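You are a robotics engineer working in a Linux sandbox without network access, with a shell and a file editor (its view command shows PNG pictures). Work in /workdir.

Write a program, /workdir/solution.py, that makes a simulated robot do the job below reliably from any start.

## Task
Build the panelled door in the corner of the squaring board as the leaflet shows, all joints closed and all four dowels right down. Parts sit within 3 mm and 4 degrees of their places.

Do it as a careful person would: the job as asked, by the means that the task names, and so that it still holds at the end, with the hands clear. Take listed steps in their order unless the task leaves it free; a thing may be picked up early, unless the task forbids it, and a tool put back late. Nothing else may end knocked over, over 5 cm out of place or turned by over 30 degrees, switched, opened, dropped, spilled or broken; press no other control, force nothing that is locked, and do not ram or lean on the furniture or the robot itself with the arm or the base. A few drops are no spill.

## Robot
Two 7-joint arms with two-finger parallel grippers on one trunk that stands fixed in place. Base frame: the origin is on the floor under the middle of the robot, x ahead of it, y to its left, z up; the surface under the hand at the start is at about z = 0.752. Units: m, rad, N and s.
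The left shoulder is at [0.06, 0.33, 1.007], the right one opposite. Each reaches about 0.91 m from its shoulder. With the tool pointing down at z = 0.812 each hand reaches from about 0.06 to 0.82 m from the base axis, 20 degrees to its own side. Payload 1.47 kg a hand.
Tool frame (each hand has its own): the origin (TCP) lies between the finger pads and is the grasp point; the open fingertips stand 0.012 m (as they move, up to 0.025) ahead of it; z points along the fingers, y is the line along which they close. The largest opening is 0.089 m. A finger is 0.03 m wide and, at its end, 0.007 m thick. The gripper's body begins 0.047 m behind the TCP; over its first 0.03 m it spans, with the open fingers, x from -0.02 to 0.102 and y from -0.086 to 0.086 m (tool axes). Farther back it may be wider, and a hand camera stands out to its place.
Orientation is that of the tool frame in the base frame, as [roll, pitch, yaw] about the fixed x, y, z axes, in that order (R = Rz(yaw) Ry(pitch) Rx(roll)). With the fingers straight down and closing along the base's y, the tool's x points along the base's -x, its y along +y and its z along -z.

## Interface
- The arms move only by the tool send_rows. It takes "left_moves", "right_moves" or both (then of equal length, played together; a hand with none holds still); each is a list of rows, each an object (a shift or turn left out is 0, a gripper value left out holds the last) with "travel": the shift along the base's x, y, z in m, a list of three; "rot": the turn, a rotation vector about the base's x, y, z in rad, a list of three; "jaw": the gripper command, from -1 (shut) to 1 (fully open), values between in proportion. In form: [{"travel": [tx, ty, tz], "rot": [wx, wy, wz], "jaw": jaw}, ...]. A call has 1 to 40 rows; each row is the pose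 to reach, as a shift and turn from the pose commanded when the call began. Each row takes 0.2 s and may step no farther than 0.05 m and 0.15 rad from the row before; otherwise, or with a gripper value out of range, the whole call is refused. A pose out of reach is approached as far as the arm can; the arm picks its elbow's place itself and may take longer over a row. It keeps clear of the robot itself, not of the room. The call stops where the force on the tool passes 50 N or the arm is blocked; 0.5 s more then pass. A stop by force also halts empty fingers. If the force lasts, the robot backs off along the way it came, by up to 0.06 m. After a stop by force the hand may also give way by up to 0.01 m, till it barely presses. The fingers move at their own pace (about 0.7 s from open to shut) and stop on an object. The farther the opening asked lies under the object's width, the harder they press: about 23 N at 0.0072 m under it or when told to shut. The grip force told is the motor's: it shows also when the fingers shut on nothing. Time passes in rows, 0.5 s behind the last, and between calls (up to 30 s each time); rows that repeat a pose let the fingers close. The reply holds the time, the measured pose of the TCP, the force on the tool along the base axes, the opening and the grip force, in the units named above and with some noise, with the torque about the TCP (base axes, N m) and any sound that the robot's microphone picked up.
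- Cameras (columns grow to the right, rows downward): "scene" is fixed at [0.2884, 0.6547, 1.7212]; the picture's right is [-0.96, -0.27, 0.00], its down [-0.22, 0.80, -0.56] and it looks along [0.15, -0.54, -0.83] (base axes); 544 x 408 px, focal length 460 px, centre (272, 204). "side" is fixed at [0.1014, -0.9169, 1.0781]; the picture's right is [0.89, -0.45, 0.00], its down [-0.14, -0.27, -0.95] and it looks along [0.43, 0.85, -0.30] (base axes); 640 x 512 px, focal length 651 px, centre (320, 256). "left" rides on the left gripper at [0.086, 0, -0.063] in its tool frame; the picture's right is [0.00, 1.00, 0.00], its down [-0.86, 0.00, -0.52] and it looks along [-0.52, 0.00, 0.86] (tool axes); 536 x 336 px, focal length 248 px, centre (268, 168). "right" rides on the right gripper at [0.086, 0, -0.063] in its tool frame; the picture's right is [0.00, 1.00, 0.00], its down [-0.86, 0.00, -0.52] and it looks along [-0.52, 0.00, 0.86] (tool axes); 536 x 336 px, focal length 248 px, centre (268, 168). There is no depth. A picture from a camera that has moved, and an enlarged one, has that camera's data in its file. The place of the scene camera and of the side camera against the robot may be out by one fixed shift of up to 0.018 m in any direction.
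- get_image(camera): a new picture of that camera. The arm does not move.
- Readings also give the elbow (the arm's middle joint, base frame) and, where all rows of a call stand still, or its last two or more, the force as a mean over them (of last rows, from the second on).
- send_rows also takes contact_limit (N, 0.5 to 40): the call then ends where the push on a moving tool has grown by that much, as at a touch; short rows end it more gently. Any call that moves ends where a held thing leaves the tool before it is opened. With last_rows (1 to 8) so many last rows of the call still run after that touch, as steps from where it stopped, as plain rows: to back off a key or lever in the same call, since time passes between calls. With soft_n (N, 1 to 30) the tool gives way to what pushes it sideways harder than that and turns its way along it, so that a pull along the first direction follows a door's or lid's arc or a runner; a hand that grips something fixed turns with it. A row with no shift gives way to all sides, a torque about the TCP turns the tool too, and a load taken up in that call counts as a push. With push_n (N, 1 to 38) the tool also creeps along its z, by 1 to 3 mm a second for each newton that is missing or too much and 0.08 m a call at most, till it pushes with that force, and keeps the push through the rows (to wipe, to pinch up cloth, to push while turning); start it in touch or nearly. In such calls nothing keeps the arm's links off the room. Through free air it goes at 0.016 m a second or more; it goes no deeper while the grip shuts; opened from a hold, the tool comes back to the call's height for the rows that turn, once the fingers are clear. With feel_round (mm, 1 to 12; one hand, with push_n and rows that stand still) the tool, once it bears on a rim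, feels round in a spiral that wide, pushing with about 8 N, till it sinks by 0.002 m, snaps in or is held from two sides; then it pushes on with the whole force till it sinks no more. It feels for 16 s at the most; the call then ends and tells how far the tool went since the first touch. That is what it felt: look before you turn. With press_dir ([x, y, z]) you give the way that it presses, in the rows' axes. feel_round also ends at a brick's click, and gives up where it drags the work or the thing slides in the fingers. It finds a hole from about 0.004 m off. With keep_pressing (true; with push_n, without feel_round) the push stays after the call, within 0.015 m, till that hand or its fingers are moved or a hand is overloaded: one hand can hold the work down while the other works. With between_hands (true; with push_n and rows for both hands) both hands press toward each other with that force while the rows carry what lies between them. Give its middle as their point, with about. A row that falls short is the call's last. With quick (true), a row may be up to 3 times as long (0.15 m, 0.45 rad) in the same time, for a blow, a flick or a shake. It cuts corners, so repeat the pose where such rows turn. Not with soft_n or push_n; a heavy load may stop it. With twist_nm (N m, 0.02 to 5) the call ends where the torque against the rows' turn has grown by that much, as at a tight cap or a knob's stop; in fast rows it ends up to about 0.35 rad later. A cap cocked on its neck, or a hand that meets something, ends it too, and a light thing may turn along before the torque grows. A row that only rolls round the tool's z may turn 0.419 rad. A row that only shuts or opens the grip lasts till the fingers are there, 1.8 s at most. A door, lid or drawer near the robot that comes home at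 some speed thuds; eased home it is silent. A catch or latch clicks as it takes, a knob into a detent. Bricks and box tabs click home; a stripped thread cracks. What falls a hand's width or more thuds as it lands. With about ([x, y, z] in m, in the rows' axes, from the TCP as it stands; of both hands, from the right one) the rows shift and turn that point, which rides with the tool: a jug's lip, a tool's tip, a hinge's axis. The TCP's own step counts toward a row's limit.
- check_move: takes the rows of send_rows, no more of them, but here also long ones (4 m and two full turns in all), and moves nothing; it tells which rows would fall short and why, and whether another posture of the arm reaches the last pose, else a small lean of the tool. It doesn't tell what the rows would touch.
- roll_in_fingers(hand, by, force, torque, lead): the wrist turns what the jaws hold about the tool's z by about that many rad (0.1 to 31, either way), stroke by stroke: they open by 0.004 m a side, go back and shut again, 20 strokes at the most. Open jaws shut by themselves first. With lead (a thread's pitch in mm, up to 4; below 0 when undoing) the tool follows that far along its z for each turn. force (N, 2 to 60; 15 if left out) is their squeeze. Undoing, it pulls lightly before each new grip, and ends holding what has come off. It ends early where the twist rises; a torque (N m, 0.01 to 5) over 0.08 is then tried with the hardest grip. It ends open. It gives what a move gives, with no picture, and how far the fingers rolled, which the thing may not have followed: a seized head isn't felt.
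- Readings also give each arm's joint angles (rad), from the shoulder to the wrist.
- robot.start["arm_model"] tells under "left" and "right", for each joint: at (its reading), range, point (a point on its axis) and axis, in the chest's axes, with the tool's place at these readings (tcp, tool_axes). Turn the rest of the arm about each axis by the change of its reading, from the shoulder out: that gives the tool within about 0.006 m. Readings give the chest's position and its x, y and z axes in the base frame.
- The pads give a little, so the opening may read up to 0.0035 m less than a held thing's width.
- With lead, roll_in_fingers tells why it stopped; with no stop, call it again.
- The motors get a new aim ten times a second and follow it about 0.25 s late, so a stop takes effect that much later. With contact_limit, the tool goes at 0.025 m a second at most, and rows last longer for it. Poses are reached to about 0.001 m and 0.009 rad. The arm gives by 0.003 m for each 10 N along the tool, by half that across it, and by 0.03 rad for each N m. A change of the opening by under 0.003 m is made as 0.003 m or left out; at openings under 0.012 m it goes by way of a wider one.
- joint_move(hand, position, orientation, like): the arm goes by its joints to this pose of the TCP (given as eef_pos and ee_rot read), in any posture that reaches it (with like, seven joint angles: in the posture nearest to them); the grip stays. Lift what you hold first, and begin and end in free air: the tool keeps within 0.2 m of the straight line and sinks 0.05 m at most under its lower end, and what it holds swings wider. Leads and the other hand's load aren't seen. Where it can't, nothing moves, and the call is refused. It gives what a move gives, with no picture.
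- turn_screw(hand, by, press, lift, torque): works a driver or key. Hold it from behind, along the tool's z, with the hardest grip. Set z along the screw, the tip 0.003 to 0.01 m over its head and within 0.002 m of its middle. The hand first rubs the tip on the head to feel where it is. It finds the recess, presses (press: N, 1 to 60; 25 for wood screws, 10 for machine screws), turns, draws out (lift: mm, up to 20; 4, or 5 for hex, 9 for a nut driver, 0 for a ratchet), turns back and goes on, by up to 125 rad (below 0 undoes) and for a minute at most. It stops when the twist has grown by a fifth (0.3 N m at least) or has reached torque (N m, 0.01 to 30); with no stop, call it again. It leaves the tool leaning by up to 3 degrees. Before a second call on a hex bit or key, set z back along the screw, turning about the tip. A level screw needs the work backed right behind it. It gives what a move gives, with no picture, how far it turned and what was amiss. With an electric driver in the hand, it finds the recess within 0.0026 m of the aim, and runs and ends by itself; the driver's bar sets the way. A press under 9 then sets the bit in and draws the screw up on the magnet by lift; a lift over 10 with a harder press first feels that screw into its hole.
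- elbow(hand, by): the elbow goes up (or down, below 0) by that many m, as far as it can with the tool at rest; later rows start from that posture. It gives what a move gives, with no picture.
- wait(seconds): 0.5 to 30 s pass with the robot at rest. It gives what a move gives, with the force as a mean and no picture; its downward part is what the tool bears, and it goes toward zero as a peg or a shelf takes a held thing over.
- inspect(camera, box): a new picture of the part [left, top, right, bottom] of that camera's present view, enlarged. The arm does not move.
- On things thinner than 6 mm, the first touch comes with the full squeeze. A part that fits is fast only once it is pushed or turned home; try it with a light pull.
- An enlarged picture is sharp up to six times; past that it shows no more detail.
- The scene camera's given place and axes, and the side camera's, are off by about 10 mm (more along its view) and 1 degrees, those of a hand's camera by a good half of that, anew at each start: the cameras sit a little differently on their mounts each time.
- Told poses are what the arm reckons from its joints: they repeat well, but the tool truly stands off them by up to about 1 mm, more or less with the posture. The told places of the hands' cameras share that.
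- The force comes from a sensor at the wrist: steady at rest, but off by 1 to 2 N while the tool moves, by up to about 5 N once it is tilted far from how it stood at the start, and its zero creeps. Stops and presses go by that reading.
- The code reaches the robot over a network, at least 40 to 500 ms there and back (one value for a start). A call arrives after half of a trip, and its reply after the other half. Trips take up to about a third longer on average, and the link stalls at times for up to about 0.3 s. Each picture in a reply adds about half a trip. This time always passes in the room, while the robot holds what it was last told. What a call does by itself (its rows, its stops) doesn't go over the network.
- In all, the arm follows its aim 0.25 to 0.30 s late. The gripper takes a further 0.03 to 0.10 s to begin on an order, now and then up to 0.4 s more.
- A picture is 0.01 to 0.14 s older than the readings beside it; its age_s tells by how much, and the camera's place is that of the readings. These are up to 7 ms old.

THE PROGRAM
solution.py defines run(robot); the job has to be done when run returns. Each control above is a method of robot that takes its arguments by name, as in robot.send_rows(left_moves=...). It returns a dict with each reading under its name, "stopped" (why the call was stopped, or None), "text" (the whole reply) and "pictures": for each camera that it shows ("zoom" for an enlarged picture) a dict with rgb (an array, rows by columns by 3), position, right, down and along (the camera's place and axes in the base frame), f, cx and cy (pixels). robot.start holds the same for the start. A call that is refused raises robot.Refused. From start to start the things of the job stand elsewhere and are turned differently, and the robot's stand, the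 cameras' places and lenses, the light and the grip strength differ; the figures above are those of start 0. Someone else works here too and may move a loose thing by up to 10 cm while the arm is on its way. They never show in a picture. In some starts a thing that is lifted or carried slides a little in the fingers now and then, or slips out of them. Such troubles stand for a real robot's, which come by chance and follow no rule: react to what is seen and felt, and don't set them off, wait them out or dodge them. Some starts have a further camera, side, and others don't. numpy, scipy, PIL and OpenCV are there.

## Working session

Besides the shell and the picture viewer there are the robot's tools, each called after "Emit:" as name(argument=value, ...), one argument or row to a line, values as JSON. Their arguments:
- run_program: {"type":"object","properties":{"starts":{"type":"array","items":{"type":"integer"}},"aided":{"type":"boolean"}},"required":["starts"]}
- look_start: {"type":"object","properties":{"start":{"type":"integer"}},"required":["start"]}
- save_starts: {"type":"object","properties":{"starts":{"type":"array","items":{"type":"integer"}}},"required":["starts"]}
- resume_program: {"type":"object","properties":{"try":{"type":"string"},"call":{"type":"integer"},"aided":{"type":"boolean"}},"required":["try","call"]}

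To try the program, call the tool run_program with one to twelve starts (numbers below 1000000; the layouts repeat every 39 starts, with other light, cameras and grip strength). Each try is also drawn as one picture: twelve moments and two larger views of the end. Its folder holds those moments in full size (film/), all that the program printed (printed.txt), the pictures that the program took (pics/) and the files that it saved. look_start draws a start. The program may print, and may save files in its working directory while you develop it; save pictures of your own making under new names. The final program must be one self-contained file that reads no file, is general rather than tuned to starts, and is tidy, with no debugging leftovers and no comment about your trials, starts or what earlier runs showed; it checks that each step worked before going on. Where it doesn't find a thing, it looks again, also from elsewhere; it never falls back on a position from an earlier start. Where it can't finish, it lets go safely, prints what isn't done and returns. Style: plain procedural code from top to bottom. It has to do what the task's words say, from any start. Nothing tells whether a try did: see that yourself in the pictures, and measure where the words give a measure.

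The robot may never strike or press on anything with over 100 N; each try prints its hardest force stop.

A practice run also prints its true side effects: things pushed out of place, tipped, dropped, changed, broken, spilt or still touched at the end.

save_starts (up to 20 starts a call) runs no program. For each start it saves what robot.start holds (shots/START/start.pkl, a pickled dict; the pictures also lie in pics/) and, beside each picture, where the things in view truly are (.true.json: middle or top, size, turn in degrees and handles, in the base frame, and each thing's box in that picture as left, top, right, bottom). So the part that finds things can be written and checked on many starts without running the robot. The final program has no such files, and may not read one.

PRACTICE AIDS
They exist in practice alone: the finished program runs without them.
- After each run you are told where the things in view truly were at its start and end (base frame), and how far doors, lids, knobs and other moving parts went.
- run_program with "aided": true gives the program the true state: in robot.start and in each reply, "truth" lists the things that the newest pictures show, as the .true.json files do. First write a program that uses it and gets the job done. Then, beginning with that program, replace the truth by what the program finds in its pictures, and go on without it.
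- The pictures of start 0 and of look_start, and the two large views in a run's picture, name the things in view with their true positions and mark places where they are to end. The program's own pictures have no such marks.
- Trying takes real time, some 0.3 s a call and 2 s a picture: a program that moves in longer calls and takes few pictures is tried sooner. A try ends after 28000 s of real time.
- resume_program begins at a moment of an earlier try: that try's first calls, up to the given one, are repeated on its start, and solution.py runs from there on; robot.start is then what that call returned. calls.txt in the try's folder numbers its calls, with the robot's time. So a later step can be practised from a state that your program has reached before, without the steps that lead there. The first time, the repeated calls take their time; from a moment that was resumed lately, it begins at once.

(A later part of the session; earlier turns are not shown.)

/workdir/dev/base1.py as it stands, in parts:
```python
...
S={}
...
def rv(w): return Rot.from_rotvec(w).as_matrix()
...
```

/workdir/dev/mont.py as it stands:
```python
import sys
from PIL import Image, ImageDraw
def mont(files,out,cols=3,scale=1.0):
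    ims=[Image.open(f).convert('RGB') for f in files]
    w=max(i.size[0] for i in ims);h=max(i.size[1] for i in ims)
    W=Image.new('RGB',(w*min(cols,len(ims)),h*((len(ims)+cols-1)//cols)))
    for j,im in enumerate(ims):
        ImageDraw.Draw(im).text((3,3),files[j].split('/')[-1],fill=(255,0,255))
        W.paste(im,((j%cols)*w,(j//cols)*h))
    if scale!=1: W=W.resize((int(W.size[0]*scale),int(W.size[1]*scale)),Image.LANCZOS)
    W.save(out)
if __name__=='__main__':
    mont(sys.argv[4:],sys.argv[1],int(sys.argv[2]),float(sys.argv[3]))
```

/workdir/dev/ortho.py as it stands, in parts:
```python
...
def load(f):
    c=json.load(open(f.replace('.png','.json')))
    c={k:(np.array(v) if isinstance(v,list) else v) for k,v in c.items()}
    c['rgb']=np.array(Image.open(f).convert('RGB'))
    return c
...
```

```bash
cd /workdir; d=$(ls -d runs/* | tail -1); cat $d/printed.txt | sed 's/  */ /g'; python3 dev/mont.py pics/m0.png 3 1 $(ls $d/pics/*.png | grep -v 000_)
```

```text
like [-0.464 -0.322 0. 2.272 0. 1.192 -0.464] 1.4320279340118702e-07
left [0.4 0.5 1. ] err [-0.3 -0.2 -0.2] [0.004 0. 0. ] None F [-0.1, 0.2, -0.1] w 0.0887 0.1 q [-0.429, -0.325, -0.03, 2.274, -0.014, 1.189, -0.452] t 4.0 real 4.1
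time_s: 4.0
left_eef_pos: [0.3997, 0.4998, 0.9998]
left_ee_rot: [-3.138, 0.0, 0.0]
left_force: [-0.1, 0.2, -0.1]
left_moment: [-0.03, -0.01, 0.0]
left_grip_width: 0.0887
left_finger_force: 0.1
left_joint angles: [-0.429, -0.325, -0.03, 2.274, -0.014, 1.189, -0.452]
left_elbow: [0.0202, 0.3128, 1.3009]
right_eef_pos: [0.4461, -0.1233, 1.0263]
right_ee_rot: [-3.142, 0.0, 3.142]
right_force: [-0.2, 0.0, 0.3]
right_moment: [0.0, -0.02, 0.0]
right_grip_width: 0.0887
right_finger_force: 0.1
right_joint angles: [0.742, -0.14, -0.234, 2.018, -0.035, 1.26, -2.621]
right_elbow: [0.0751, -0.333, 1.304]
chest position: [0.0001, -0.0, 1.0071]
chest axes: [[1.0, 0.0, 0.0], [0.0, 1.0, 0.0], [0.0, 0.0, 1.0]]
like [0.482 0.161 0. 2.045 0. 0.935 0.482] 2.471339571874509e-07
right [ 0.5 -0.1 0.9] err [ 0.4 -0.2 -0.2] [-0.004 0.002 0. ] None F [-0.2, 0.4, 0.0] w 0.0887 0.0 q [0.52, 0.164, -0.04, 2.04, 0.005, 0.939, 0.476] t 8.3 real 4.5
right [ 0.5004 -0.1002 0.8998] err [0. 0.1 0.1] [-0. 0. 0.002] None F [-0.3, 0.4, 0.1] w 0.0887 0.0 q [0.52, 0.164, -0.04, 2.04, 0.005, 0.939, 0.476] t 9.4 real 1.6
right [ 0.5004 -0.1001 0.8999] err [0. 0. 0.] [0. 0. 0.] None F [-0.3, 0.5, 0.1] w 0.0887 0.1 q [0.52, 0.164, -0.04, 2.04, 0.005, 0.939, 0.476] t 10.5 real 1.1
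right [ 0.5004 -0.1001 0.8999] err [0. 0. 0.] [0. 0. 0.] None F [-0.2, 0.4, 0.1] w 0.0887 0.0 q [0.52, 0.164, -0.04, 2.04, 0.005, 0.939, 0.476] t 12.1 real 1.5
like [-0.411 -0.008 0. 2.352 0. 0.798 -2.411] 1.3476679869284247e-06
right [ 0.45 -0.5 0.87] err [-0.6 -0.1 0.4] [ 0.003 -0.002 0.002] None F [-0.3, 0.6, 0.1] w 0.0887 0.0 q [-0.068, -0.01, -0.346, 2.354, 0.0, 0.798, -2.416] t 16.1 real 4.2
right [ 0.4494 -0.5001 0.8704] err [ 0.2 0.3 -0.2] [0. 0. 0.] None F [-0.3, 0.5, 0.0] w 0.0887 0.1 q [-0.068, -0.01, -0.344, 2.354, 0.0, 0.798, -2.414] t 17.2 real 1.5
like [0.519 0.412 0. 1.785 0. 0.945 2.089] 8.492215697319949e-08
right [ 0.55 -0.05 0.87] err [ 0.1 0.2 -0.6] [-0.002 0.002 0.004] None F [-0.4, 0.3, 0.1] w 0.0887 0.1 q [0.555, 0.414, -0.04, 1.782, 0.017, 0.948, 2.073] t 23.1 real 5.7
right [ 0.5501 -0.0498 0.8694] err [ 0. -0.1 0.2] [ 0. -0.002 0. ] None F [-0.4, 0.3, 0.1] w 0.0887 0.1 q [0.555, 0.414, -0.04, 1.782, 0.017, 0.948, 2.072] t 24.2 real 1.5
like [0.519 0.44 0. 1.804 0. 0.898 0.519] 1.557915757288697e-06
right [ 0.55 -0.05 0.85] err [-0.2 0.1 -0.2] [-0.002 -0. 0.002] None F [-0.2, 0.6, 0.2] w 0.0887 0.1 q [0.499, 0.442, 0.024, 1.803, -0.016, 0.899, 0.529] t 26.8 real 2.8
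right [ 0.5498 -0.0499 0.8498] err [ 0.2 -0.2 0.1] [ 0. -0. -0.002] None F [-0.1, 0.4, 0.2] w 0.0887 0.1 q [0.499, 0.442, 0.024, 1.803, -0.016, 0.899, 0.531] t 28.0 real 1.2
small steps
right [ 0.55 -0.0501 0.8499] err [0. 0. 0.] [0. 0. 0.] None F [-0.2, 0.5, 0.2] w 0.0887 0.1 q [0.499, 0.442, 0.024, 1.803, -0.016, 0.899, 0.531] t 28.8 real 1.0
right [ 0.55 -0.0501 0.8499] err [ 1.3 0.6 -0.1] [0. 0. 0.] None F [-0.3, 0.6, 0.2] w 0.0887 0.1 q [0.499, 0.445, 0.024, 1.798, -0.016, 0.901, 0.529] t 29.7 real 1.4
right [ 0.5513 -0.0495 0.8498] err [-1.3 -0.3 -0.3] [0. 0. 0.] None F [-0.2, 0.6, 0.4] w 0.0887 0.0 q [0.499, 0.442, 0.024, 1.803, -0.016, 0.899, 0.531] t 30.6 real 0.9
right [ 0.55 -0.0498 0.8495] err [0.2 0.1 0.2] [0. 0. 0.] None F [-0.2, 0.4, 0.3] w 0.0887 0.1 q [0.499, 0.442, 0.024, 1.803, -0.016, 0.899, 0.531] t 31.4 real 0.9
right [ 0.5502 -0.0497 0.8497] err [-0.1 0. 0. ] [0. 0. 0.] None F [-0.2, 0.5, 0.4] w 0.0887 0.1 q [0.499, 0.442, 0.024, 1.803, -0.016, 0.899, 0.531] t 32.2 real 0.9
right [ 0.5501 -0.0497 0.8497] err [-0.2 0.9 0.2] [0. 0. 0.] None F [-0.5, 0.6, 0.2] w 0.0887 0.0 q [0.501, 0.442, 0.024, 1.801, -0.016, 0.899, 0.532] t 33.0 real 0.9
right [ 0.5499 -0.0488 0.8499] err [ 0.1 -0.2 -0.1] [0. 0. 0.] None F [-0.5, 0.6, 0.2] w 0.0887 0.0 q [0.501, 0.442, 0.024, 1.801, -0.016, 0.899, 0.532] t 33.9 real 0.9
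right [ 0.55 -0.049 0.8498] err [ 0.1 -0.8 -0.2] [0. 0. 0.] None F [-0.5, 0.6, 0.1] w 0.0887 0.1 q [0.499, 0.442, 0.024, 1.803, -0.016, 0.899, 0.531] t 34.7 real 1.4
right [ 0.5501 -0.0498 0.8496] err [ 0.1 -0.4 -38.5] [0. 0. 0.] None F [-0.5, 0.6, -0.2] w 0.0887 0.1 q [0.497, 0.503, 0.024, 1.829, -0.019, 0.81, 0.531] t 36.4 real 1.6
right [ 0.5502 -0.0502 0.8111] err [ 0.1 0. -1.1] [0. 0. 0.] None F [-0.5, 0.7, -0.1] w 0.0887 0.0 q [0.497, 0.506, 0.024, 1.829, -0.019, 0.808, 0.532] t 38.0 real 1.5
right [ 0.5503 -0.0502 0.81 ] err [0. 0. 0.1] [0. 0. 0.] None F [-0.5, 0.6, -0.2] w 0.0887 0.1 q [0.497, 0.506, 0.024, 1.829, -0.019, 0.808, 0.532] t 38.8 real 1.0
touches
right [ 0.5503 -0.0502 0.8101] err [0. 0. 0.] [0. 0. 0.] None F [-0.5, 0.7, -0.2] w 0.0887 0.0 q [0.497, 0.506, 0.024, 1.829, -0.019, 0.808, 0.532] t 39.7 real 0.9
right [ 0.5503 -0.0502 0.8101] err [ -0.3 0.3 -45.7] [0. 0. 0.] stopped in row 2 (right hand): the force on the tool changed by as much as was asked; the commanded pose now lies on the row's line, as far along as the tool got F [-0.4, -0.1, 1.3] w 0.0887 0.0 q [0.497, 0.592, 0.023, 1.843, -0.021, 0.709, 0.534] t 42.5 real 3.2
time_s: 42.5
left_eef_pos: [0.3997, 0.4999, 0.9997]
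left_ee_rot: [-3.138, 0.0, 0.002]
left_force: [0.3, 0.0, -0.4]
left_moment: [-0.01, 0.04, 0.0]
left_grip_width: 0.0887
left_finger_force: 0.1
left_joint angles: [-0.429, -0.325, -0.03, 2.274, -0.014, 1.189, -0.45]
left_elbow: [0.0202, 0.3128, 1.3009]
right_eef_pos: [0.55, -0.0499, 0.7644]
right_ee_rot: [3.14, 0.0, 0.0]
right_force: [-0.4, -0.1, 1.3]
right_moment: [-0.04, -0.06, 0.0]
right_grip_width: 0.0887
right_finger_force: 0.0
right_joint angles: [0.497, 0.592, 0.023, 1.843, -0.021, 0.709, 0.534]
right_elbow: [0.2411, -0.2302, 1.2211]
right joints allow a turn about the tool's z of: [3.142, -4.189]
chest position: [0.0001, -0.0, 1.0071]
chest axes: [[1.0, 0.0, 0.0], [0.0, 1.0, 0.0], [0.0, 0.0, 1.0]]
stopped in row 2 (right hand): the force on the tool changed by as much as was asked; the commanded pose now lies on the row's line, as far along as the tool got
right [ 0.55 -0.0499 0.7644] err [0. 0.2 0. ] [0. 0. 0.] None F [-0.3, 0.2, 0.7] w 0.0887 0.1 q [0.499, 0.592, 0.023, 1.843, -0.021, 0.709, 0.534] t 43.6 real 1.1
right [ 0.55 -0.0497 0.7644] err [0. 0. 0.] [0. 0. 0.] None F [-0.3, 0.3, 0.7] w 0.0887 0.0 q [0.499, 0.592, 0.023, 1.843, -0.023, 0.709, 0.534] t 44.5 real 0.8
right [ 0.55 -0.0497 0.7644] err [-0.4 -0.2 19.5] [0. 0. 0.] None F [-0.8, 0.7, 0.0] w 0.0887 0.1 q [0.499, 0.553, 0.024, 1.84, -0.021, 0.75, 0.534] t 45.3 real 0.9
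right [ 0.5496 -0.0499 0.7839] err [0.5 0.2 0.5] [-0. -0.002 -0. ] None F [-0.4, 0.7, 0.1] w 0.0667 0.0 q [0.499, 0.553, 0.024, 1.84, -0.021, 0.75, 0.534] t 46.3 real 1.3
right [ 0.5501 -0.0497 0.7844] err [ 0.1 0.1 -12.8] [0. 0.002 0. ] stopped in row 1 (right hand): the force on the tool changed by as much as was asked; the commanded pose now lies on the row's line, as far along as the tool got F [-0.5, 0.8, 0.5] w 0.0667 0.1 q [0.499, 0.578, 0.024, 1.84, -0.023, 0.724, 0.534] t 47.8 real 1.2
right [ 0.5502 -0.0496 0.7716] err [0. 0.1 0. ] [-0. -0.002 -0. ] None F [-0.2, 0.6, 0.4] w 0.0667 0.1 q [0.499, 0.578, 0.024, 1.84, -0.023, 0.724, 0.536] t 48.9 real 0.9
right [ 0.5502 -0.0495 0.7716] err [0. 0. 0.] [0. 0. 0.] None F [-0.2, 0.7, 0.4] w 0.0667 0.0 q [0.499, 0.578, 0.024, 1.84, -0.023, 0.724, 0.536] t 49.8 real 0.8
right [ 0.5502 -0.0495 0.7716] err [-0.6 -0.1 19.7] [0. 0.002 0. ] None F [-0.4, 0.6, -0.1] w 0.0667 0.0 q [0.497, 0.538, 0.024, 1.84, -0.021, 0.764, 0.534] t 50.9 real 1.0
right [ 0.5496 -0.0496 0.7913] err [ 0.3 -0.8 0.3] [0. 0. 0.] None F [-0.5, 0.7, 0.1] w 0.0447 0.0 q [0.496, 0.538, 0.024, 1.84, -0.021, 0.764, 0.532] t 51.9 real 1.3
right [ 0.5499 -0.0504 0.7916] err [ 0.4 0.4 -16.1] [0. 0. 0.] stopped in row 1 (right hand): the force on the tool changed by as much as was asked; the commanded pose now lies on the row's line, as far along as the tool got F [-0.6, 0.3, 0.5] w 0.0447 0.0 q [0.497, 0.569, 0.024, 1.841, -0.023, 0.733, 0.534] t 53.5 real 1.7
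right [ 0.5503 -0.05 0.7755] err [0. 0.1 0. ] [0. 0. 0.] None F [-0.6, 0.3, 0.4] w 0.0447 0.1 q [0.497, 0.569, 0.024, 1.841, -0.023, 0.731, 0.534] t 54.6 real 1.3
right [ 0.5503 -0.0499 0.7755] err [0. 0. 0.] [0. 0. 0.] None F [-0.7, 0.4, 0.3] w 0.0447 0.0 q [0.497, 0.569, 0.024, 1.841, -0.023, 0.731, 0.534] t 55.5 real 0.9
right [ 0.5503 -0.0499 0.7755] err [-0.9 -0.5 19.9] [0. 0. 0.] None F [-0.7, 0.4, 0.0] w 0.0447 0.1 q [0.496, 0.529, 0.026, 1.841, -0.021, 0.771, 0.534] t 56.3 real 1.0
right [ 0.5494 -0.0504 0.7954] err [0.3 0.2 0.4] [-0. -0.002 -0. ] None F [-0.7, 0.6, 0.1] w 0.022 0.0 q [0.496, 0.529, 0.026, 1.84, -0.021, 0.773, 0.534] t 57.3 real 1.4
right [ 0.5497 -0.0502 0.7958] err [ -0.2 0. -18.6] [0. 0.002 0. ] stopped in row 1 (right hand): the force on the tool changed by as much as was asked; the commanded pose now lies on the row's line, as far along as the tool got F [-0.6, 0.1, 0.4] w 0.022 0.1 q [0.496, 0.564, 0.026, 1.845, -0.023, 0.733, 0.534] t 59.1 real 1.5
right [ 0.5495 -0.0502 0.7772] err [0. 0.2 0. ] [-0. -0.002 -0. ] None F [-0.6, 0.2, 0.0] w 0.022 0.0 q [0.497, 0.564, 0.026, 1.845, -0.023, 0.733, 0.534] t 60.2 real 0.9
right [ 0.5495 -0.05 0.7772] err [0. 0. 0.] [0. 0. 0.] None F [-0.6, 0.3, 0.0] w 0.022 0.0 q [0.497, 0.564, 0.026, 1.845, -0.023, 0.733, 0.534] t 61.0 real 0.9
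right [ 0.5495 -0.05 0.7772] err [ 0.7 -0.1 20.1] [0.001 0. 0. ] None F [-0.4, 0.6, 0.1] w 0.022 0.1 q [0.496, 0.527, 0.026, 1.838, -0.021, 0.775, 0.532] t 61.9 real 0.9
right [ 0.5502 -0.0501 0.7973] err [0.2 0.1 0.3] [0. 0. 0.] None F [-0.5, 0.4, 0.0] w 0.0 18.9 q [0.496, 0.527, 0.026, 1.836, -0.021, 0.777, 0.532] t 63.3 real 1.6
right [ 0.5504 -0.05 0.7976] err [ -0.1 0. -21.1] [-0.001 -0. -0. ] stopped in row 1 (right hand): the force on the tool changed by as much as was asked; the commanded pose now lies on the row's line, as far along as the tool got F [-0.7, 0.2, 0.5] w 0.0 18.7 q [0.496, 0.567, 0.026, 1.841, -0.023, 0.733, 0.534] t 65.1 real 1.8
right [ 0.5503 -0.05 0.7765] err [0. 0. 0.] [0.001 0. 0. ] None F [-0.7, 0.2, 0.2] w 0.0 19.0 q [0.496, 0.567, 0.026, 1.843, -0.023, 0.731, 0.534] t 66.2 real 0.9
right [ 0.5503 -0.05 0.7765] err [0. 0.1 0. ] [0. 0. 0.] None F [-0.8, 0.4, 0.3] w 0.0 18.9 q [0.496, 0.567, 0.026, 1.843, -0.023, 0.731, 0.534] t 67.1 real 1.0
right [ 0.5503 -0.0499 0.7765] err [-0.8 -0.1 19.8] [0. 0. 0.] None F [-0.6, 0.7, 0.5] w 0.0 18.9 q [0.494, 0.527, 0.028, 1.841, -0.023, 0.771, 0.534] t 67.9 real 1.5
right [ 0.55 -0.05 0.8 ] err [ 0.4 0.1 -0.4] [ 0.002 0.006 -0.001] None F [-0.4, 0.4, -0.3] w 0.0 18.8 q [0.717, 0.421, -0.183, 2.126, -0.335, 0.325, 0.867] t 69.3 real 1.6
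right [ 0.5504 -0.0499 0.7996] err [ 0.6 0.2 -19.7] [ 0. 0.002 -0. ] stopped in row 1 (right hand): the force on the tool changed by as much as was asked; the commanded pose now lies on the row's line, as far along as the tool got F [-0.5, 0.6, -0.1] w 0.0 18.3 q [0.723, 0.469, -0.192, 2.121, -0.344, 0.281, 0.883] t 71.1 real 2.1
right [ 0.551 -0.0497 0.7799] err [-0.8 -0.9 19.7] [0. 0. 0.] None F [-0.3, 0.4, -0.4] w 0.0 18.6 q [0.717, 0.419, -0.183, 2.128, -0.335, 0.325, 0.866] t 72.0 real 1.0
right [ 0.55 -0.05 0.8 ] err [-0.2 0.5 0.6] [ 0.001 -0.01 0.002] None F [-0.9, 0.4, 0.0] w 0.0 19.1 q [0.394, 0.754, 0.091, 1.417, 0.094, 1.278, 0.429] t 73.8 real 1.9
right [ 0.5498 -0.0495 0.8006] err [ 0.4 0. -20.7] [ 0. -0. -0.002] stopped in row 1 (right hand): the force on the tool changed by as much as was asked; the commanded pose now lies on the row's line, as far along as the tool got F [-0.8, 0.5, 1.1] w 0.0 19.2 q [0.396, 0.785, 0.091, 1.424, 0.093, 1.239, 0.426] t 75.7 real 2.3
right [ 0.5502 -0.0495 0.7799] err [-0.3 0. 19.9] [ 0. 0.002 -0. ] None F [-0.7, 0.8, -0.2] w 0.0 18.3 q [0.394, 0.756, 0.091, 1.417, 0.093, 1.279, 0.429] t 76.5 real 1.0
right [ 0.55 -0.05 0.8 ] err [ 0.6 -0.1 0.1] [-0.001 -0. 0.005] None F [-0.6, 0.6, 0.0] w 0.0 19.1 q [0.26, 0.478, 0.204, 1.972, 0.319, 0.595, 0.176] t 78.2 real 1.8
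right [ 0.5506 -0.0501 0.8001] err [ -0.2 0.2 -23.6] [-0. 0.002 -0. ] stopped in row 2 (right hand): the force on the tool changed by as much as was asked; the commanded pose now lies on the row's line, as far along as the tool got F [-0.6, 0.6, 0.1] w 0.0 18.8 q [0.26, 0.529, 0.208, 1.974, 0.325, 0.546, 0.161] t 80.1 real 2.1
right [ 0.5504 -0.0499 0.7765] err [ 0.1 -0.1 19.1] [-0.002 -0.002 0. ] None F [-0.5, 0.4, -0.6] w 0.0 19.1 q [0.262, 0.489, 0.204, 1.972, 0.319, 0.586, 0.175] t 81.0 real 1.4
slow touch
right [ 0.55 -0.05 0.785] err [-0.2 0.2 1.5] [ 0.007 -0.003 -0.002] None F [-0.8, 0.5, -0.1] w 0.0 18.2 q [0.506, 0.545, 0.012, 1.847, -0.002, 0.745, 0.52] t 82.4 real 1.6
right [ 0.5498 -0.0498 0.7865] err [ 0.2 -0.2 -10.2] [ 0. 0.001 -0. ] stopped in row 7 (right hand): the force on the tool changed by as much as was asked; the commanded pose now lies on the row's line, as far along as the tool got F [-0.1, 0.5, 0.4] w 0.0 18.8 q [0.506, 0.565, 0.012, 1.847, -0.002, 0.724, 0.52] t 84.3 real 1.9
right [ 0.55 -0.05 0.7763] err [0. 0. 0.] [0. 0. 0.] None F [-0.2, 0.5, 0.2] w 0.0 18.9 q [0.506, 0.564, 0.012, 1.848, -0.002, 0.724, 0.52] t 85.4 real 1.0
right [ 0.55 -0.05 0.7763] err [-0.3 -0.1 10.5] [-0. -0.001 0. ] None F [-0.5, 0.6, 0.1] w 0.0 18.8 q [0.506, 0.543, 0.012, 1.848, -0.002, 0.744, 0.52] t 86.3 real 1.3
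fence
right [ 0.61 -0.05 0.781] err [ 0. 0. -0.2] [-0.007 0.004 0. ] None F [-0.5, 0.5, 0.0] w 0.0441 0.0 q [0.471, 0.719, 0.002, 1.562, -0.007, 0.866, 0.478] t 87.5 real 1.3
right [ 0.61 -0.05 0.7808] err [21.4 -0.2 -0.3] [ 0. -0.002 -0. ] stopped in row 1 (right hand): the force on the tool changed by as much as was asked; the commanded pose now lies on the row's line, as far along as the tool got F [-1.5, 0.1, 1.0] w 0.0441 0.0 q [0.456, 0.784, 0.002, 1.45, -0.007, 0.913, 0.461] t 89.5 real 1.7
right [ 0.6314 -0.0502 0.7805] err [0. 0.1 0. ] [ 0.001 0. -0. ] None F [-1.1, -0.1, 0.9] w 0.0441 0.0 q [0.456, 0.784, 0.002, 1.452, -0.007, 0.911, 0.461] t 90.6 real 1.0
right [ 0.6314 -0.0501 0.7805] err [ 0. 0.1 -0.1] [0. 0. 0.] None F [-0.6, 0.2, 0.4] w 0.0441 0.0 q [0.456, 0.784, 0.002, 1.452, -0.007, 0.911, 0.461] t 91.5 real 1.1
right [ 0.6314 -0.05 0.7804] err [-10.4 0.3 -0.1] [-0.001 -0. 0. ] None F [-0.7, 0.4, -0.1] w 0.0441 0.1 q [0.464, 0.752, 0.002, 1.506, -0.007, 0.887, 0.469] t 92.3 real 0.9
right [ 0.621 -0.0497 0.7803] err [10.7 0.4 0.1] [-0.004 0.014 0. ] None F [-16.0, -3.7, 6.0] w 0.0447 1.5 q [0.456, 0.798, 0.002, 1.424, -0.005, 0.939, 0.461] t 94.1 real 1.6
time_s: 94.1
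left_eef_pos: [0.3993, 0.4999, 1.0]
left_ee_rot: [-3.138, -0.002, 0.002]
left_force: [-0.2, 0.2, 0.0]
left_mean force: [-0.25, 0.16, -0.01]
left_moment: [-0.03, -0.03, 0.0]
left_grip_width: 0.0887
left_finger_force: 0.1
left_joint angles: [-0.429, -0.325, -0.03, 2.274, -0.014, 1.189, -0.45]
left_elbow: [0.0202, 0.3128, 1.3009]
right_eef_pos: [0.6317, -0.0493, 0.7804]
right_ee_rot: [3.131, 0.016, 0.0]
right_force: [-16.0, -3.7, 6.0]
right_mean force: [-8.79, -1.8, 3.46]
right_moment: [-0.09, 0.01, -0.06]
right_grip_width: 0.0447
right_finger_force: 1.5
right_joint angles: [0.456, 0.798, 0.002, 1.424, -0.005, 0.939, 0.461]
right_elbow: [0.281, -0.222, 1.1741]
right joints allow a turn about the tool's z of: [2.967, -3.84]
chest position: [-0.0003, -0.0001, 1.0071]
chest axes: [[1.0, 0.0, 0.0005], [0.0, 1.0, 0.0001], [-0.0005, -0.0001, 1.0]]
right [ 0.6317 -0.0493 0.7804] err [-4.3 -0.3 -0.1] [ 0.006 -0.014 -0. ] None F [-0.7, 0.6, 0.3] w 0.0441 0.1 q [0.459, 0.771, 0.002, 1.473, -0.007, 0.902, 0.466] t 95.0 real 0.8
right [ 0.58 -0.05 0.781] err [-0.3 -0.7 0.4] [-0.003 0.001 0. ] None F [-0.7, 0.2, -0.4] w 0.0 19.2 q [0.222, 0.66, 0.319, 1.707, -0.271, 0.819, -0.906] t 98.2 real 2.7
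right [ 0.5797 -0.0507 0.7814] err [60. -0.4 1. ] [-0. 0. -0.002] stopped in row 2 (right hand): the force on the tool changed by as much as was asked; the commanded pose now lies on the row's line, as far along as the tool got F [-1.4, 0.0, 0.9] w 0.0 18.6 q [0.232, 0.827, 0.298, 1.407, -0.274, 0.949, -0.969] t 101.8 real 3.3
right [ 0.6397 -0.0511 0.7824] err [-10.8 0.5 -1.3] [-0. -0.002 0.002] None F [-0.6, 0.5, 0.1] w 0.0 18.6 q [0.23, 0.796, 0.302, 1.466, -0.274, 0.922, -0.956] t 102.9 real 0.8
right [ 0.52 -0.05 0.775] err [ 0.5 -0.2 -0.2] [-0.002 -0.002 0. ] None F [-0.4, 0.7, 0.2] w 0.0887 0.1 q [0.225, 0.529, 0.342, 1.953, -0.271, 0.702, -0.84] t 104.3 real 1.3
right [ 0.52 -0.05 0.8 ] err [0.2 0.7 0.3] [ 0.007 -0.003 0. ] None F [-0.9, 0.5, 0.0] w 0.0444 0.2 q [0.482, 0.449, 0.068, 1.958, -0.038, 0.73, 0.571] t 107.7 real 2.5
```

View /workdir/pics/m0.png

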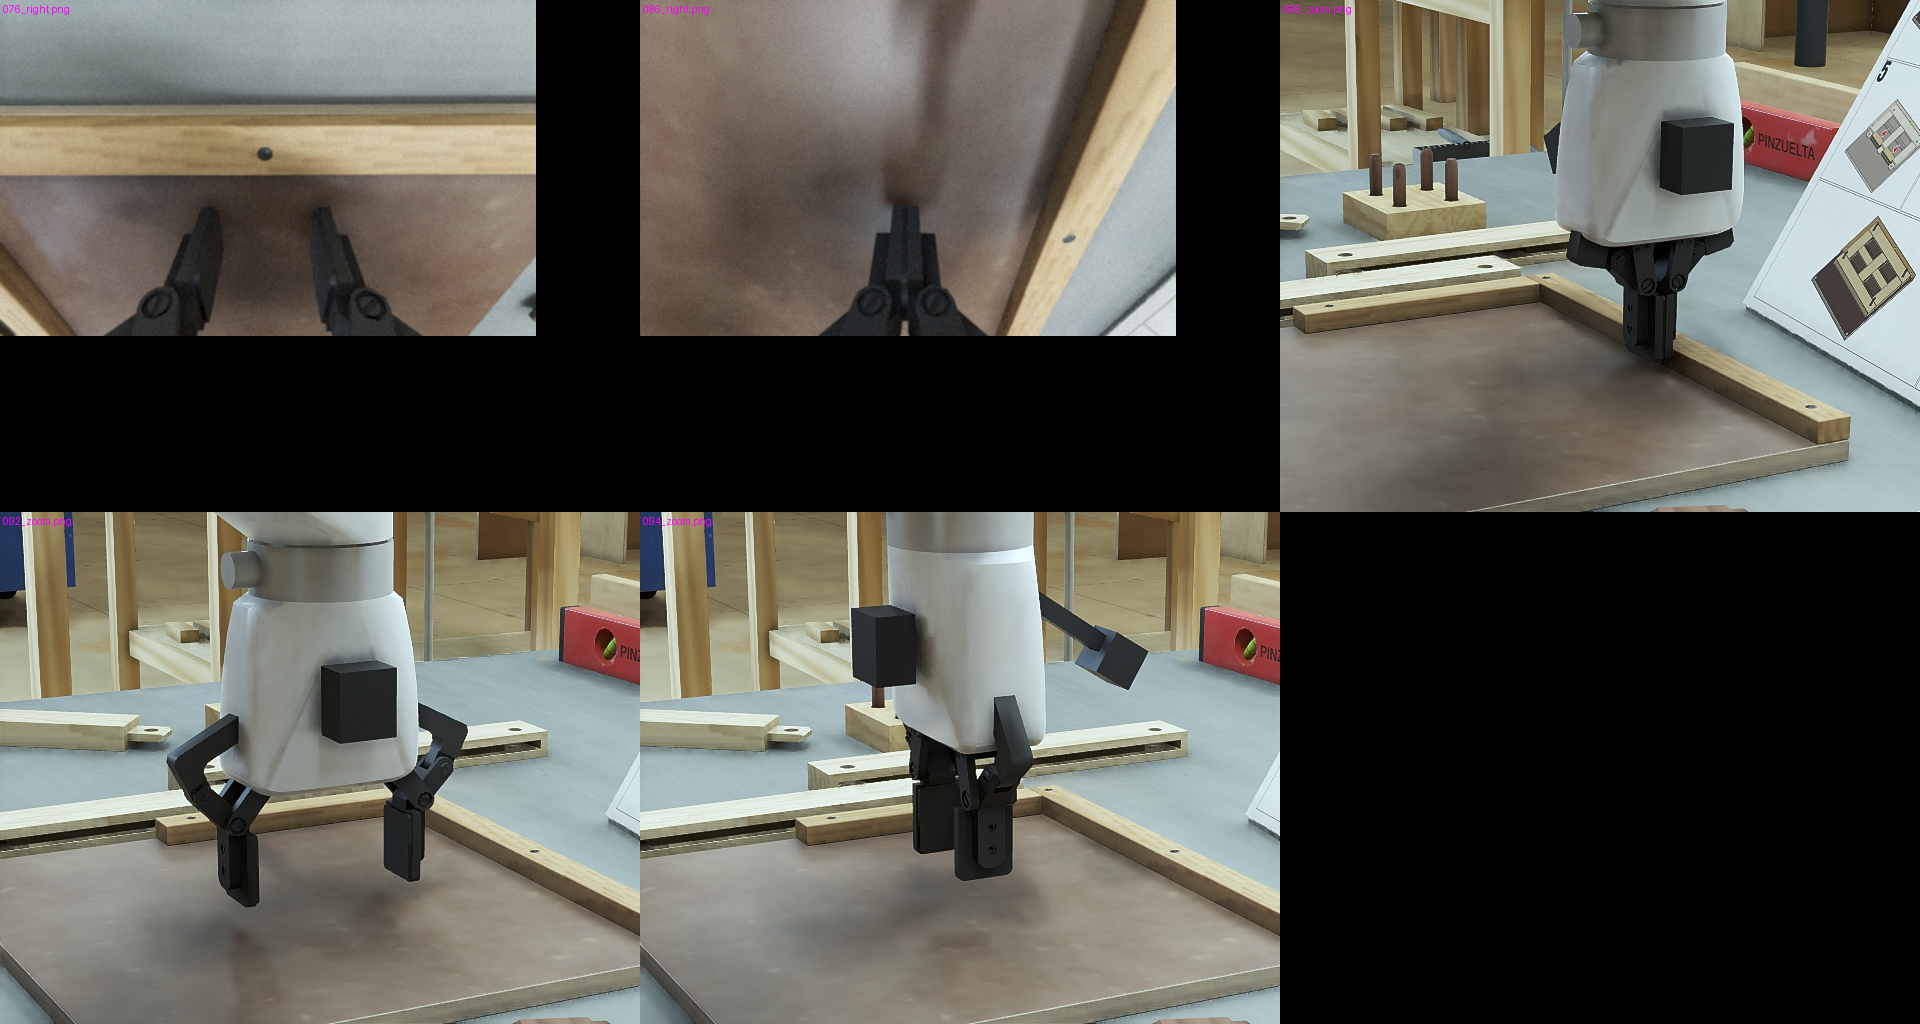

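```bash
cd /workdir; python3 - <<'E'
import sys; sys.path.insert(0,'dev')
import pickle, numpy as np
from base1 import *
np.set_printoptions(precision=4,suppress=True,linewidth=160)
sh=pickle.load(open('runs/005_start0/shots.pkl','rb'))
for h,(p,R),c,_ in sh[::3]:
    C=np.array([c['right'],c['down'],c['along']]).T
    print(h,R.T@(c['position']-p),R.T@C[:,2],R.T@C[:,0],c['f'],c['cx'],c['cy'])
for i in range(0,20,4):
    s=pickle.load(open(f'shots/{i}/start.pkl','rb'))
    for h in('left','right'):
        c=s['pictures'][h];R=Rot.from_euler('xyz',s[h+'_ee_rot']).as_matrix()
        print(i,h,R.T@(np.array(c['position'])-s[h+'_eef_pos']),R.T@c['along'],type(c['position']),c['rgb'].dtype)
S['model']=s['arm_model']
for h in('left','right'):
  m=S['model'][h]
  q=np.zeros(7)
  R=np.eye(3);t=np.array([0,0,0.])
  for i in range(7):
    a=np.array(m['axis'][i]);p=np.array(m['point'][i])
    print(i,R@a,R@p+t)
    Q=rv(a/np.linalg.norm(a)*(q[i]-m['at'][i]));t=t+R@(p-Q@p);R=R@Q
  print(R@m['tcp']+t,R@np.array(m['tool_axes']).T)
print(s.keys())
E
```

```text
right [ 0.0864  0.0005 -0.0635] [-0.5167 -0.0012  0.8562] [-0.0008  1.      0.0009] 247.9 268.0 168.0
right [ 0.0866 -0.0002 -0.0632] [-0.5179 -0.0003  0.8554] [0.0011 1.     0.0011] 743.6 268.0 168.0
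right [ 0.0863  0.0006 -0.0633] [-0.5157  0.0005  0.8568] [ 0.0008  1.     -0.0001] 247.9 268.0 168.0
right [ 0.0858  0.0009 -0.0634] [-0.5145 -0.0011  0.8575] [0.0011 1.     0.0019] 991.4 268.0 168.0
right [ 0.0861 -0.0005 -0.0633] [-0.5181  0.0021  0.8554] [ 0.001   1.     -0.0019] 247.9 268.0 168.0
right [ 0.0861  0.0004 -0.0631] [-0.5164 -0.0002  0.8564] [0.0011 1.     0.0009] 247.9 268.0 168.0
left [ 0.0864  0.0001 -0.0639] [-0.517  -0.0015  0.856 ] [0.0006 1.     0.0021] 247.9 268.0 168.0
left [ 0.0861  0.0005 -0.0638] [-0.5182  0.0008  0.8553] [0.0018 1.     0.    ] 247.9 268.0 168.0
left [ 0.0861  0.0005 -0.0639] [-0.5186  0.0013  0.855 ] [ 0.0006  1.     -0.0012] 247.9 268.0 168.0
left [ 0.0859  0.0007 -0.0638] [-0.5181  0.0005  0.8552] [ 0.0007  1.     -0.0002] 743.6 268.0 168.0
left [ 0.0864  0.0002 -0.064 ] [-0.5184 -0.0024  0.8551] [-0.0001  1.      0.0028] 1239.3 268.0 168.0
left [ 0.0862 -0.0001 -0.0639] [-0.5179 -0.0003  0.8554] [0.0016 1.     0.0013] 247.9 268.0 168.0
0 left [ 0.0866 -0.0001 -0.0638] [-0.5159  0.0009  0.8566] <class 'numpy.ndarray'> uint8
0 right [ 0.0856  0.0002 -0.0634] [-0.5167  0.0007  0.8561] <class 'numpy.ndarray'> uint8
4 left [ 0.086  -0.0003 -0.0638] [-0.5171 -0.0008  0.8559] <class 'numpy.ndarray'> uint8
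4 right [ 0.0861  0.0002 -0.0634] [-0.5169 -0.      0.856 ] <class 'numpy.ndarray'> uint8
8 left [ 0.0862  0.0006 -0.0638] [-0.5174  0.0005  0.8557] <class 'numpy.ndarray'> uint8
8 right [ 0.0872 -0.0007 -0.0626] [-0.518   0.0009  0.8554] <class 'numpy.ndarray'> uint8
12 left [ 0.087  -0.0002 -0.0641] [-0.516   0.001   0.8566] <class 'numpy.ndarray'> uint8
12 right [ 0.0859 -0.     -0.0631] [-0.5168  0.0002  0.8561] <class 'numpy.ndarray'> uint8
16 left [ 0.086   0.0006 -0.0639] [-0.5174 -0.      0.8558] <class 'numpy.ndarray'> uint8
16 right [ 0.0867 -0.0003 -0.0636] [-0.5169 -0.0011  0.8561] <class 'numpy.ndarray'> uint8
0 [ 0.  0. -1.] [0.06 0.33 0.  ]
1 [-0.  1.  0.] [0.06 0.33 0.  ]
2 [ 0.0001 -0.     -1.    ] [0.06  0.33  0.293]
3 [ 0.  1. -0.] [0.1125 0.3301 0.293 ]
4 [ 0.0001 -0.0001 -0.9999] [0.035  0.3301 0.6355]
5 [ 0.0001  1.     -0.0001] [0.035  0.3301 0.6355]
6 [ 0.0001 -0.     -1.    ] [-0.0411  0.33    0.7324]
[-0.041   0.33    0.8822] [[-1.     -0.0001 -0.0001]
 [ 0.0001 -1.      0.    ]
 [-0.0001  0.      1.    ]]
0 [0. 0. 1.] [ 0.06 -0.33  0.  ]
1 [-0.0001  1.      0.    ] [ 0.06 -0.33  0.  ]
2 [0.0001 0.     1.    ] [ 0.06  -0.33   0.293]
3 [-0.  1. -0.] [ 0.1126 -0.33    0.293 ]
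4 [0.0001 0.0001 1.0001] [ 0.0351 -0.33    0.6355]
5 [ 0.      1.     -0.0001] [ 0.0351 -0.33    0.6355]
6 [0.0001 0.0002 1.    ] [-0.0409 -0.33    0.7325]
[-0.0409 -0.3299  0.8823] [[-1.      0.      0.0001]
 [-0.     -1.      0.0002]
 [ 0.0001  0.0002  1.    ]]
dict_keys(['stopped', 'text', 'time_s', 'left_eef_pos', 'left_ee_rot', 'left_force', 'left_moment', 'left_grip_width', 'left_finger_force', 'left_joint angles', 'left_elbow', 'right_eef_pos', 'right_ee_rot', 'right_force', 'right_moment', 'right_grip_width', 'right_finger_force', 'right_joint angles', 'right_elbow', 'chest position', 'chest axes', 'pictures', 'arm_model'])
```

```bash
cd /workdir; ls -la . dev runs; cat dev/base1.py
```

```text
.:
total 36
drwxr-xr-x  7 agent agent 4096 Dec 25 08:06 .
drwxr-xr-x 22 root  root  4096 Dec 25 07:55 ..
drwxr-xr-x  2 agent agent 4096 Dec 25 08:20 dev
drwxr-xr-x  2 agent agent 4096 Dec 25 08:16 pics
drwxr-xr-x  7 agent agent 4096 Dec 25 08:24 runs
drwxr-xr-x 22 agent agent 4096 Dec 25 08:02 shots
-rw-r--r--  1 agent agent 5572 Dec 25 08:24 solution.py
drwxr-xr-x  3 agent agent 4096 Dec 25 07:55 start0

dev:
total 44
drwxr-xr-x 2 agent agent 4096 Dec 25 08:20 .
drwxr-xr-x 7 agent agent 4096 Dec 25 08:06 ..
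-rw-r--r-- 1 agent agent 1935 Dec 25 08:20 ba0.pkl
-rw-r--r-- 1 agent agent 2541 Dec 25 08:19 ba0.py
-rw-r--r-- 1 agent agent 1101 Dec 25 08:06 base0.py
-rw-r--r-- 1 agent agent 3557 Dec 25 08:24 base1.py
-rw-r--r-- 1 agent agent 5536 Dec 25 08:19 fit0.py
-rw-r--r-- 1 agent agent  630 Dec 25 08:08 mont.py
-rw-r--r-- 1 agent agent 1047 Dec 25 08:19 objs.pkl
-rw-r--r-- 1 agent agent  728 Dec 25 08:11 ortho.py

runs:
total 28
drwxr-xr-x 7 agent agent 4096 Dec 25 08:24 .
drwxr-xr-x 7 agent agent 4096 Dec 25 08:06 ..
drwxr-xr-x 4 agent agent 4096 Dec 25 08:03 002_start0
drwxr-xr-x 4 agent agent 4096 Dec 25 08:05 003_start0
drwxr-xr-x 4 agent agent 4096 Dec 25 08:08 004_start0
drwxr-xr-x 4 agent agent 4096 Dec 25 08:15 005_start0
drwxr-xr-x 4 agent agent 4096 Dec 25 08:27 006_start0
import numpy as np, time, pickle
from scipy.spatial.transform import Rotation as Rot
S={}
def tool(yaw=0.0, pitch=0.0, roll=0.0):
    # yaw 0: camera on the far side; pitch>0: fingers point toward camera side
    return (Rot.from_euler('z',yaw)*Rot.from_euler('y',-pitch)*Rot.from_euler('x',np.pi+roll)).as_matrix()
def rv(w): return Rot.from_rotvec(w).as_matrix()
def lg(R): return Rot.from_matrix(R).as_rotvec()
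def fk(h,q):
    m=S['robot'].start['arm_model'][h] if 'model' not in S else S['model'][h]
    R=np.eye(3);t=np.array([0,0,1.007]);ax=[];pt=[]
    for i in range(7):
        a=np.array(m['axis'][i]);a/=np.linalg.norm(a);p=np.array(m['point'][i])
        ax.append(R@a);pt.append(R@p+t)
        Q=rv(a*(q[i]-m['at'][i]))
        t=t+R@(p-Q@p);R=R@Q
    p=R@m['tcp']+t
    ax=np.array(ax)
    J=np.vstack([np.cross(ax,p-np.array(pt)).T,ax.T])
    return p,R@np.array(m['tool_axes']).T,J
def pose(h):
    return np.array(S['r'][h+'_eef_pos']), Rot.from_euler('xyz',S['r'][h+'_ee_rot']).as_matrix()
def report(h,p,R,t):
    r=S['r'];p1,R1=pose(h)
    print(h,np.round(p,4),'err',np.round((p1-p)*1000,1),np.round(lg(R1@R.T),3),r['stopped'],'F',r[h+'_force'],'w',r[h+'_grip_width'],r[h+'_finger_force'],'q',r[h+'_joint angles'],'t',r['time_s'],'real',round(time.time()-t,1))
def go(h,p,R=None,jaw=None,step=0.04,hold=1,**kw):
    p0,R0=pose(h)
    if R is None: R=R0
    d=np.array(p)-p0
    w=lg(R@R0.T)
    n=int(max(1,np.ceil(np.linalg.norm(d)/step),np.ceil(np.linalg.norm(w)/0.14)))
    rows=[]
    for i in list(range(1,n+1))+[n]*hold:
        r={'travel':(d*i/n).tolist(),'rot':(w*i/n).tolist()}
        if jaw is not None: r['jaw']=jaw
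        rows.append(r)
    t=time.time()
    S['r']=S['robot'].send_rows(**{h+'_moves':rows},**kw)
    report(h,p,R,t)
    return S['r']
def unwind(h,yaw):
    p,R=pose(h)
    j=S['r'][h+'_joint angles'][6]
    sg=-np.sign(j)*(1 if h=='left' else -1)
    y0=np.arctan2(R[1,0],R[0,0])
    d=(sg*(yaw-y0))%(2*np.pi)*sg
    n=int(np.ceil(abs(d)/0.4))
    t=time.time()
    S['r']=S['robot'].send_rows(**{h+'_moves':[{'rot':[0,0,d*i/n]} for i in range(1,n+1)]})
    report(h,p,tool(yaw),t)
CAM=np.array([0.086,0,-0.063]);ALONG=np.array([-0.5165,0,0.8563])
def look(h,target,dist,R):
    p=np.array(target)-R@(CAM+ALONG*dist)
    return go(h,p,R)
def snap(h,zoom=1):
    if zoom==1: r=S['robot'].get_image(camera=h)
    else: r=S['robot'].inspect(camera=h,box=[268-268/zoom,168-168/zoom,268+268/zoom,168+168/zoom])
    S.setdefault('shots',[]).append((h,pose(h),list(r['pictures'].values())[0],r.get('truth')))
    pickle.dump(S['shots'],open('shots.pkl','wb'))
def ik(h,p,R):
    s=1 if h=='left' else -1
    az=np.arctan2(p[1]-s*0.33,p[0]-0.06)
    yaw=(np.arctan2(R[1,0],R[0,0])-az+np.pi)%(2*np.pi)-np.pi
    q=np.array([-s*az,0.4,0,1.8,0,0.94,s*yaw])
    for _ in range(40):
        p1,R1,J=fk(h,q)
        e=np.r_[p-p1,lg(R@R1.T)]
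        if np.abs(e).max()<1e-5: break
        J[:,2]=0
        d=J.T@np.linalg.solve(J@J.T+1e-4*np.eye(6),e)
        q+=d*min(1,0.5/np.abs(d).max())
    return q,np.abs(e).max()
def jm(h,p,R):
    p=np.array(p);q,e=ik(h,p,R);t=time.time()
    print('like',np.round(q,3),e)
    S['r']=S['robot'].joint_move(hand=h,position=p.tolist(),orientation=Rot.from_matrix(R).as_euler('xyz').tolist(),like=q.tolist())
    report(h,p,R,t)
def rows(h,rs,**kw):
    t=time.time();p,R=pose(h)
    S['r']=S['robot'].send_rows(**{h+'_moves':rs},**kw)
    report(h,p,R,t)
    return S['r']
def wait(h,s):
    t=time.time();p,R=pose(h)
    S['r']=S['robot'].wait(seconds=s)
    report(h,p,R,t)
```

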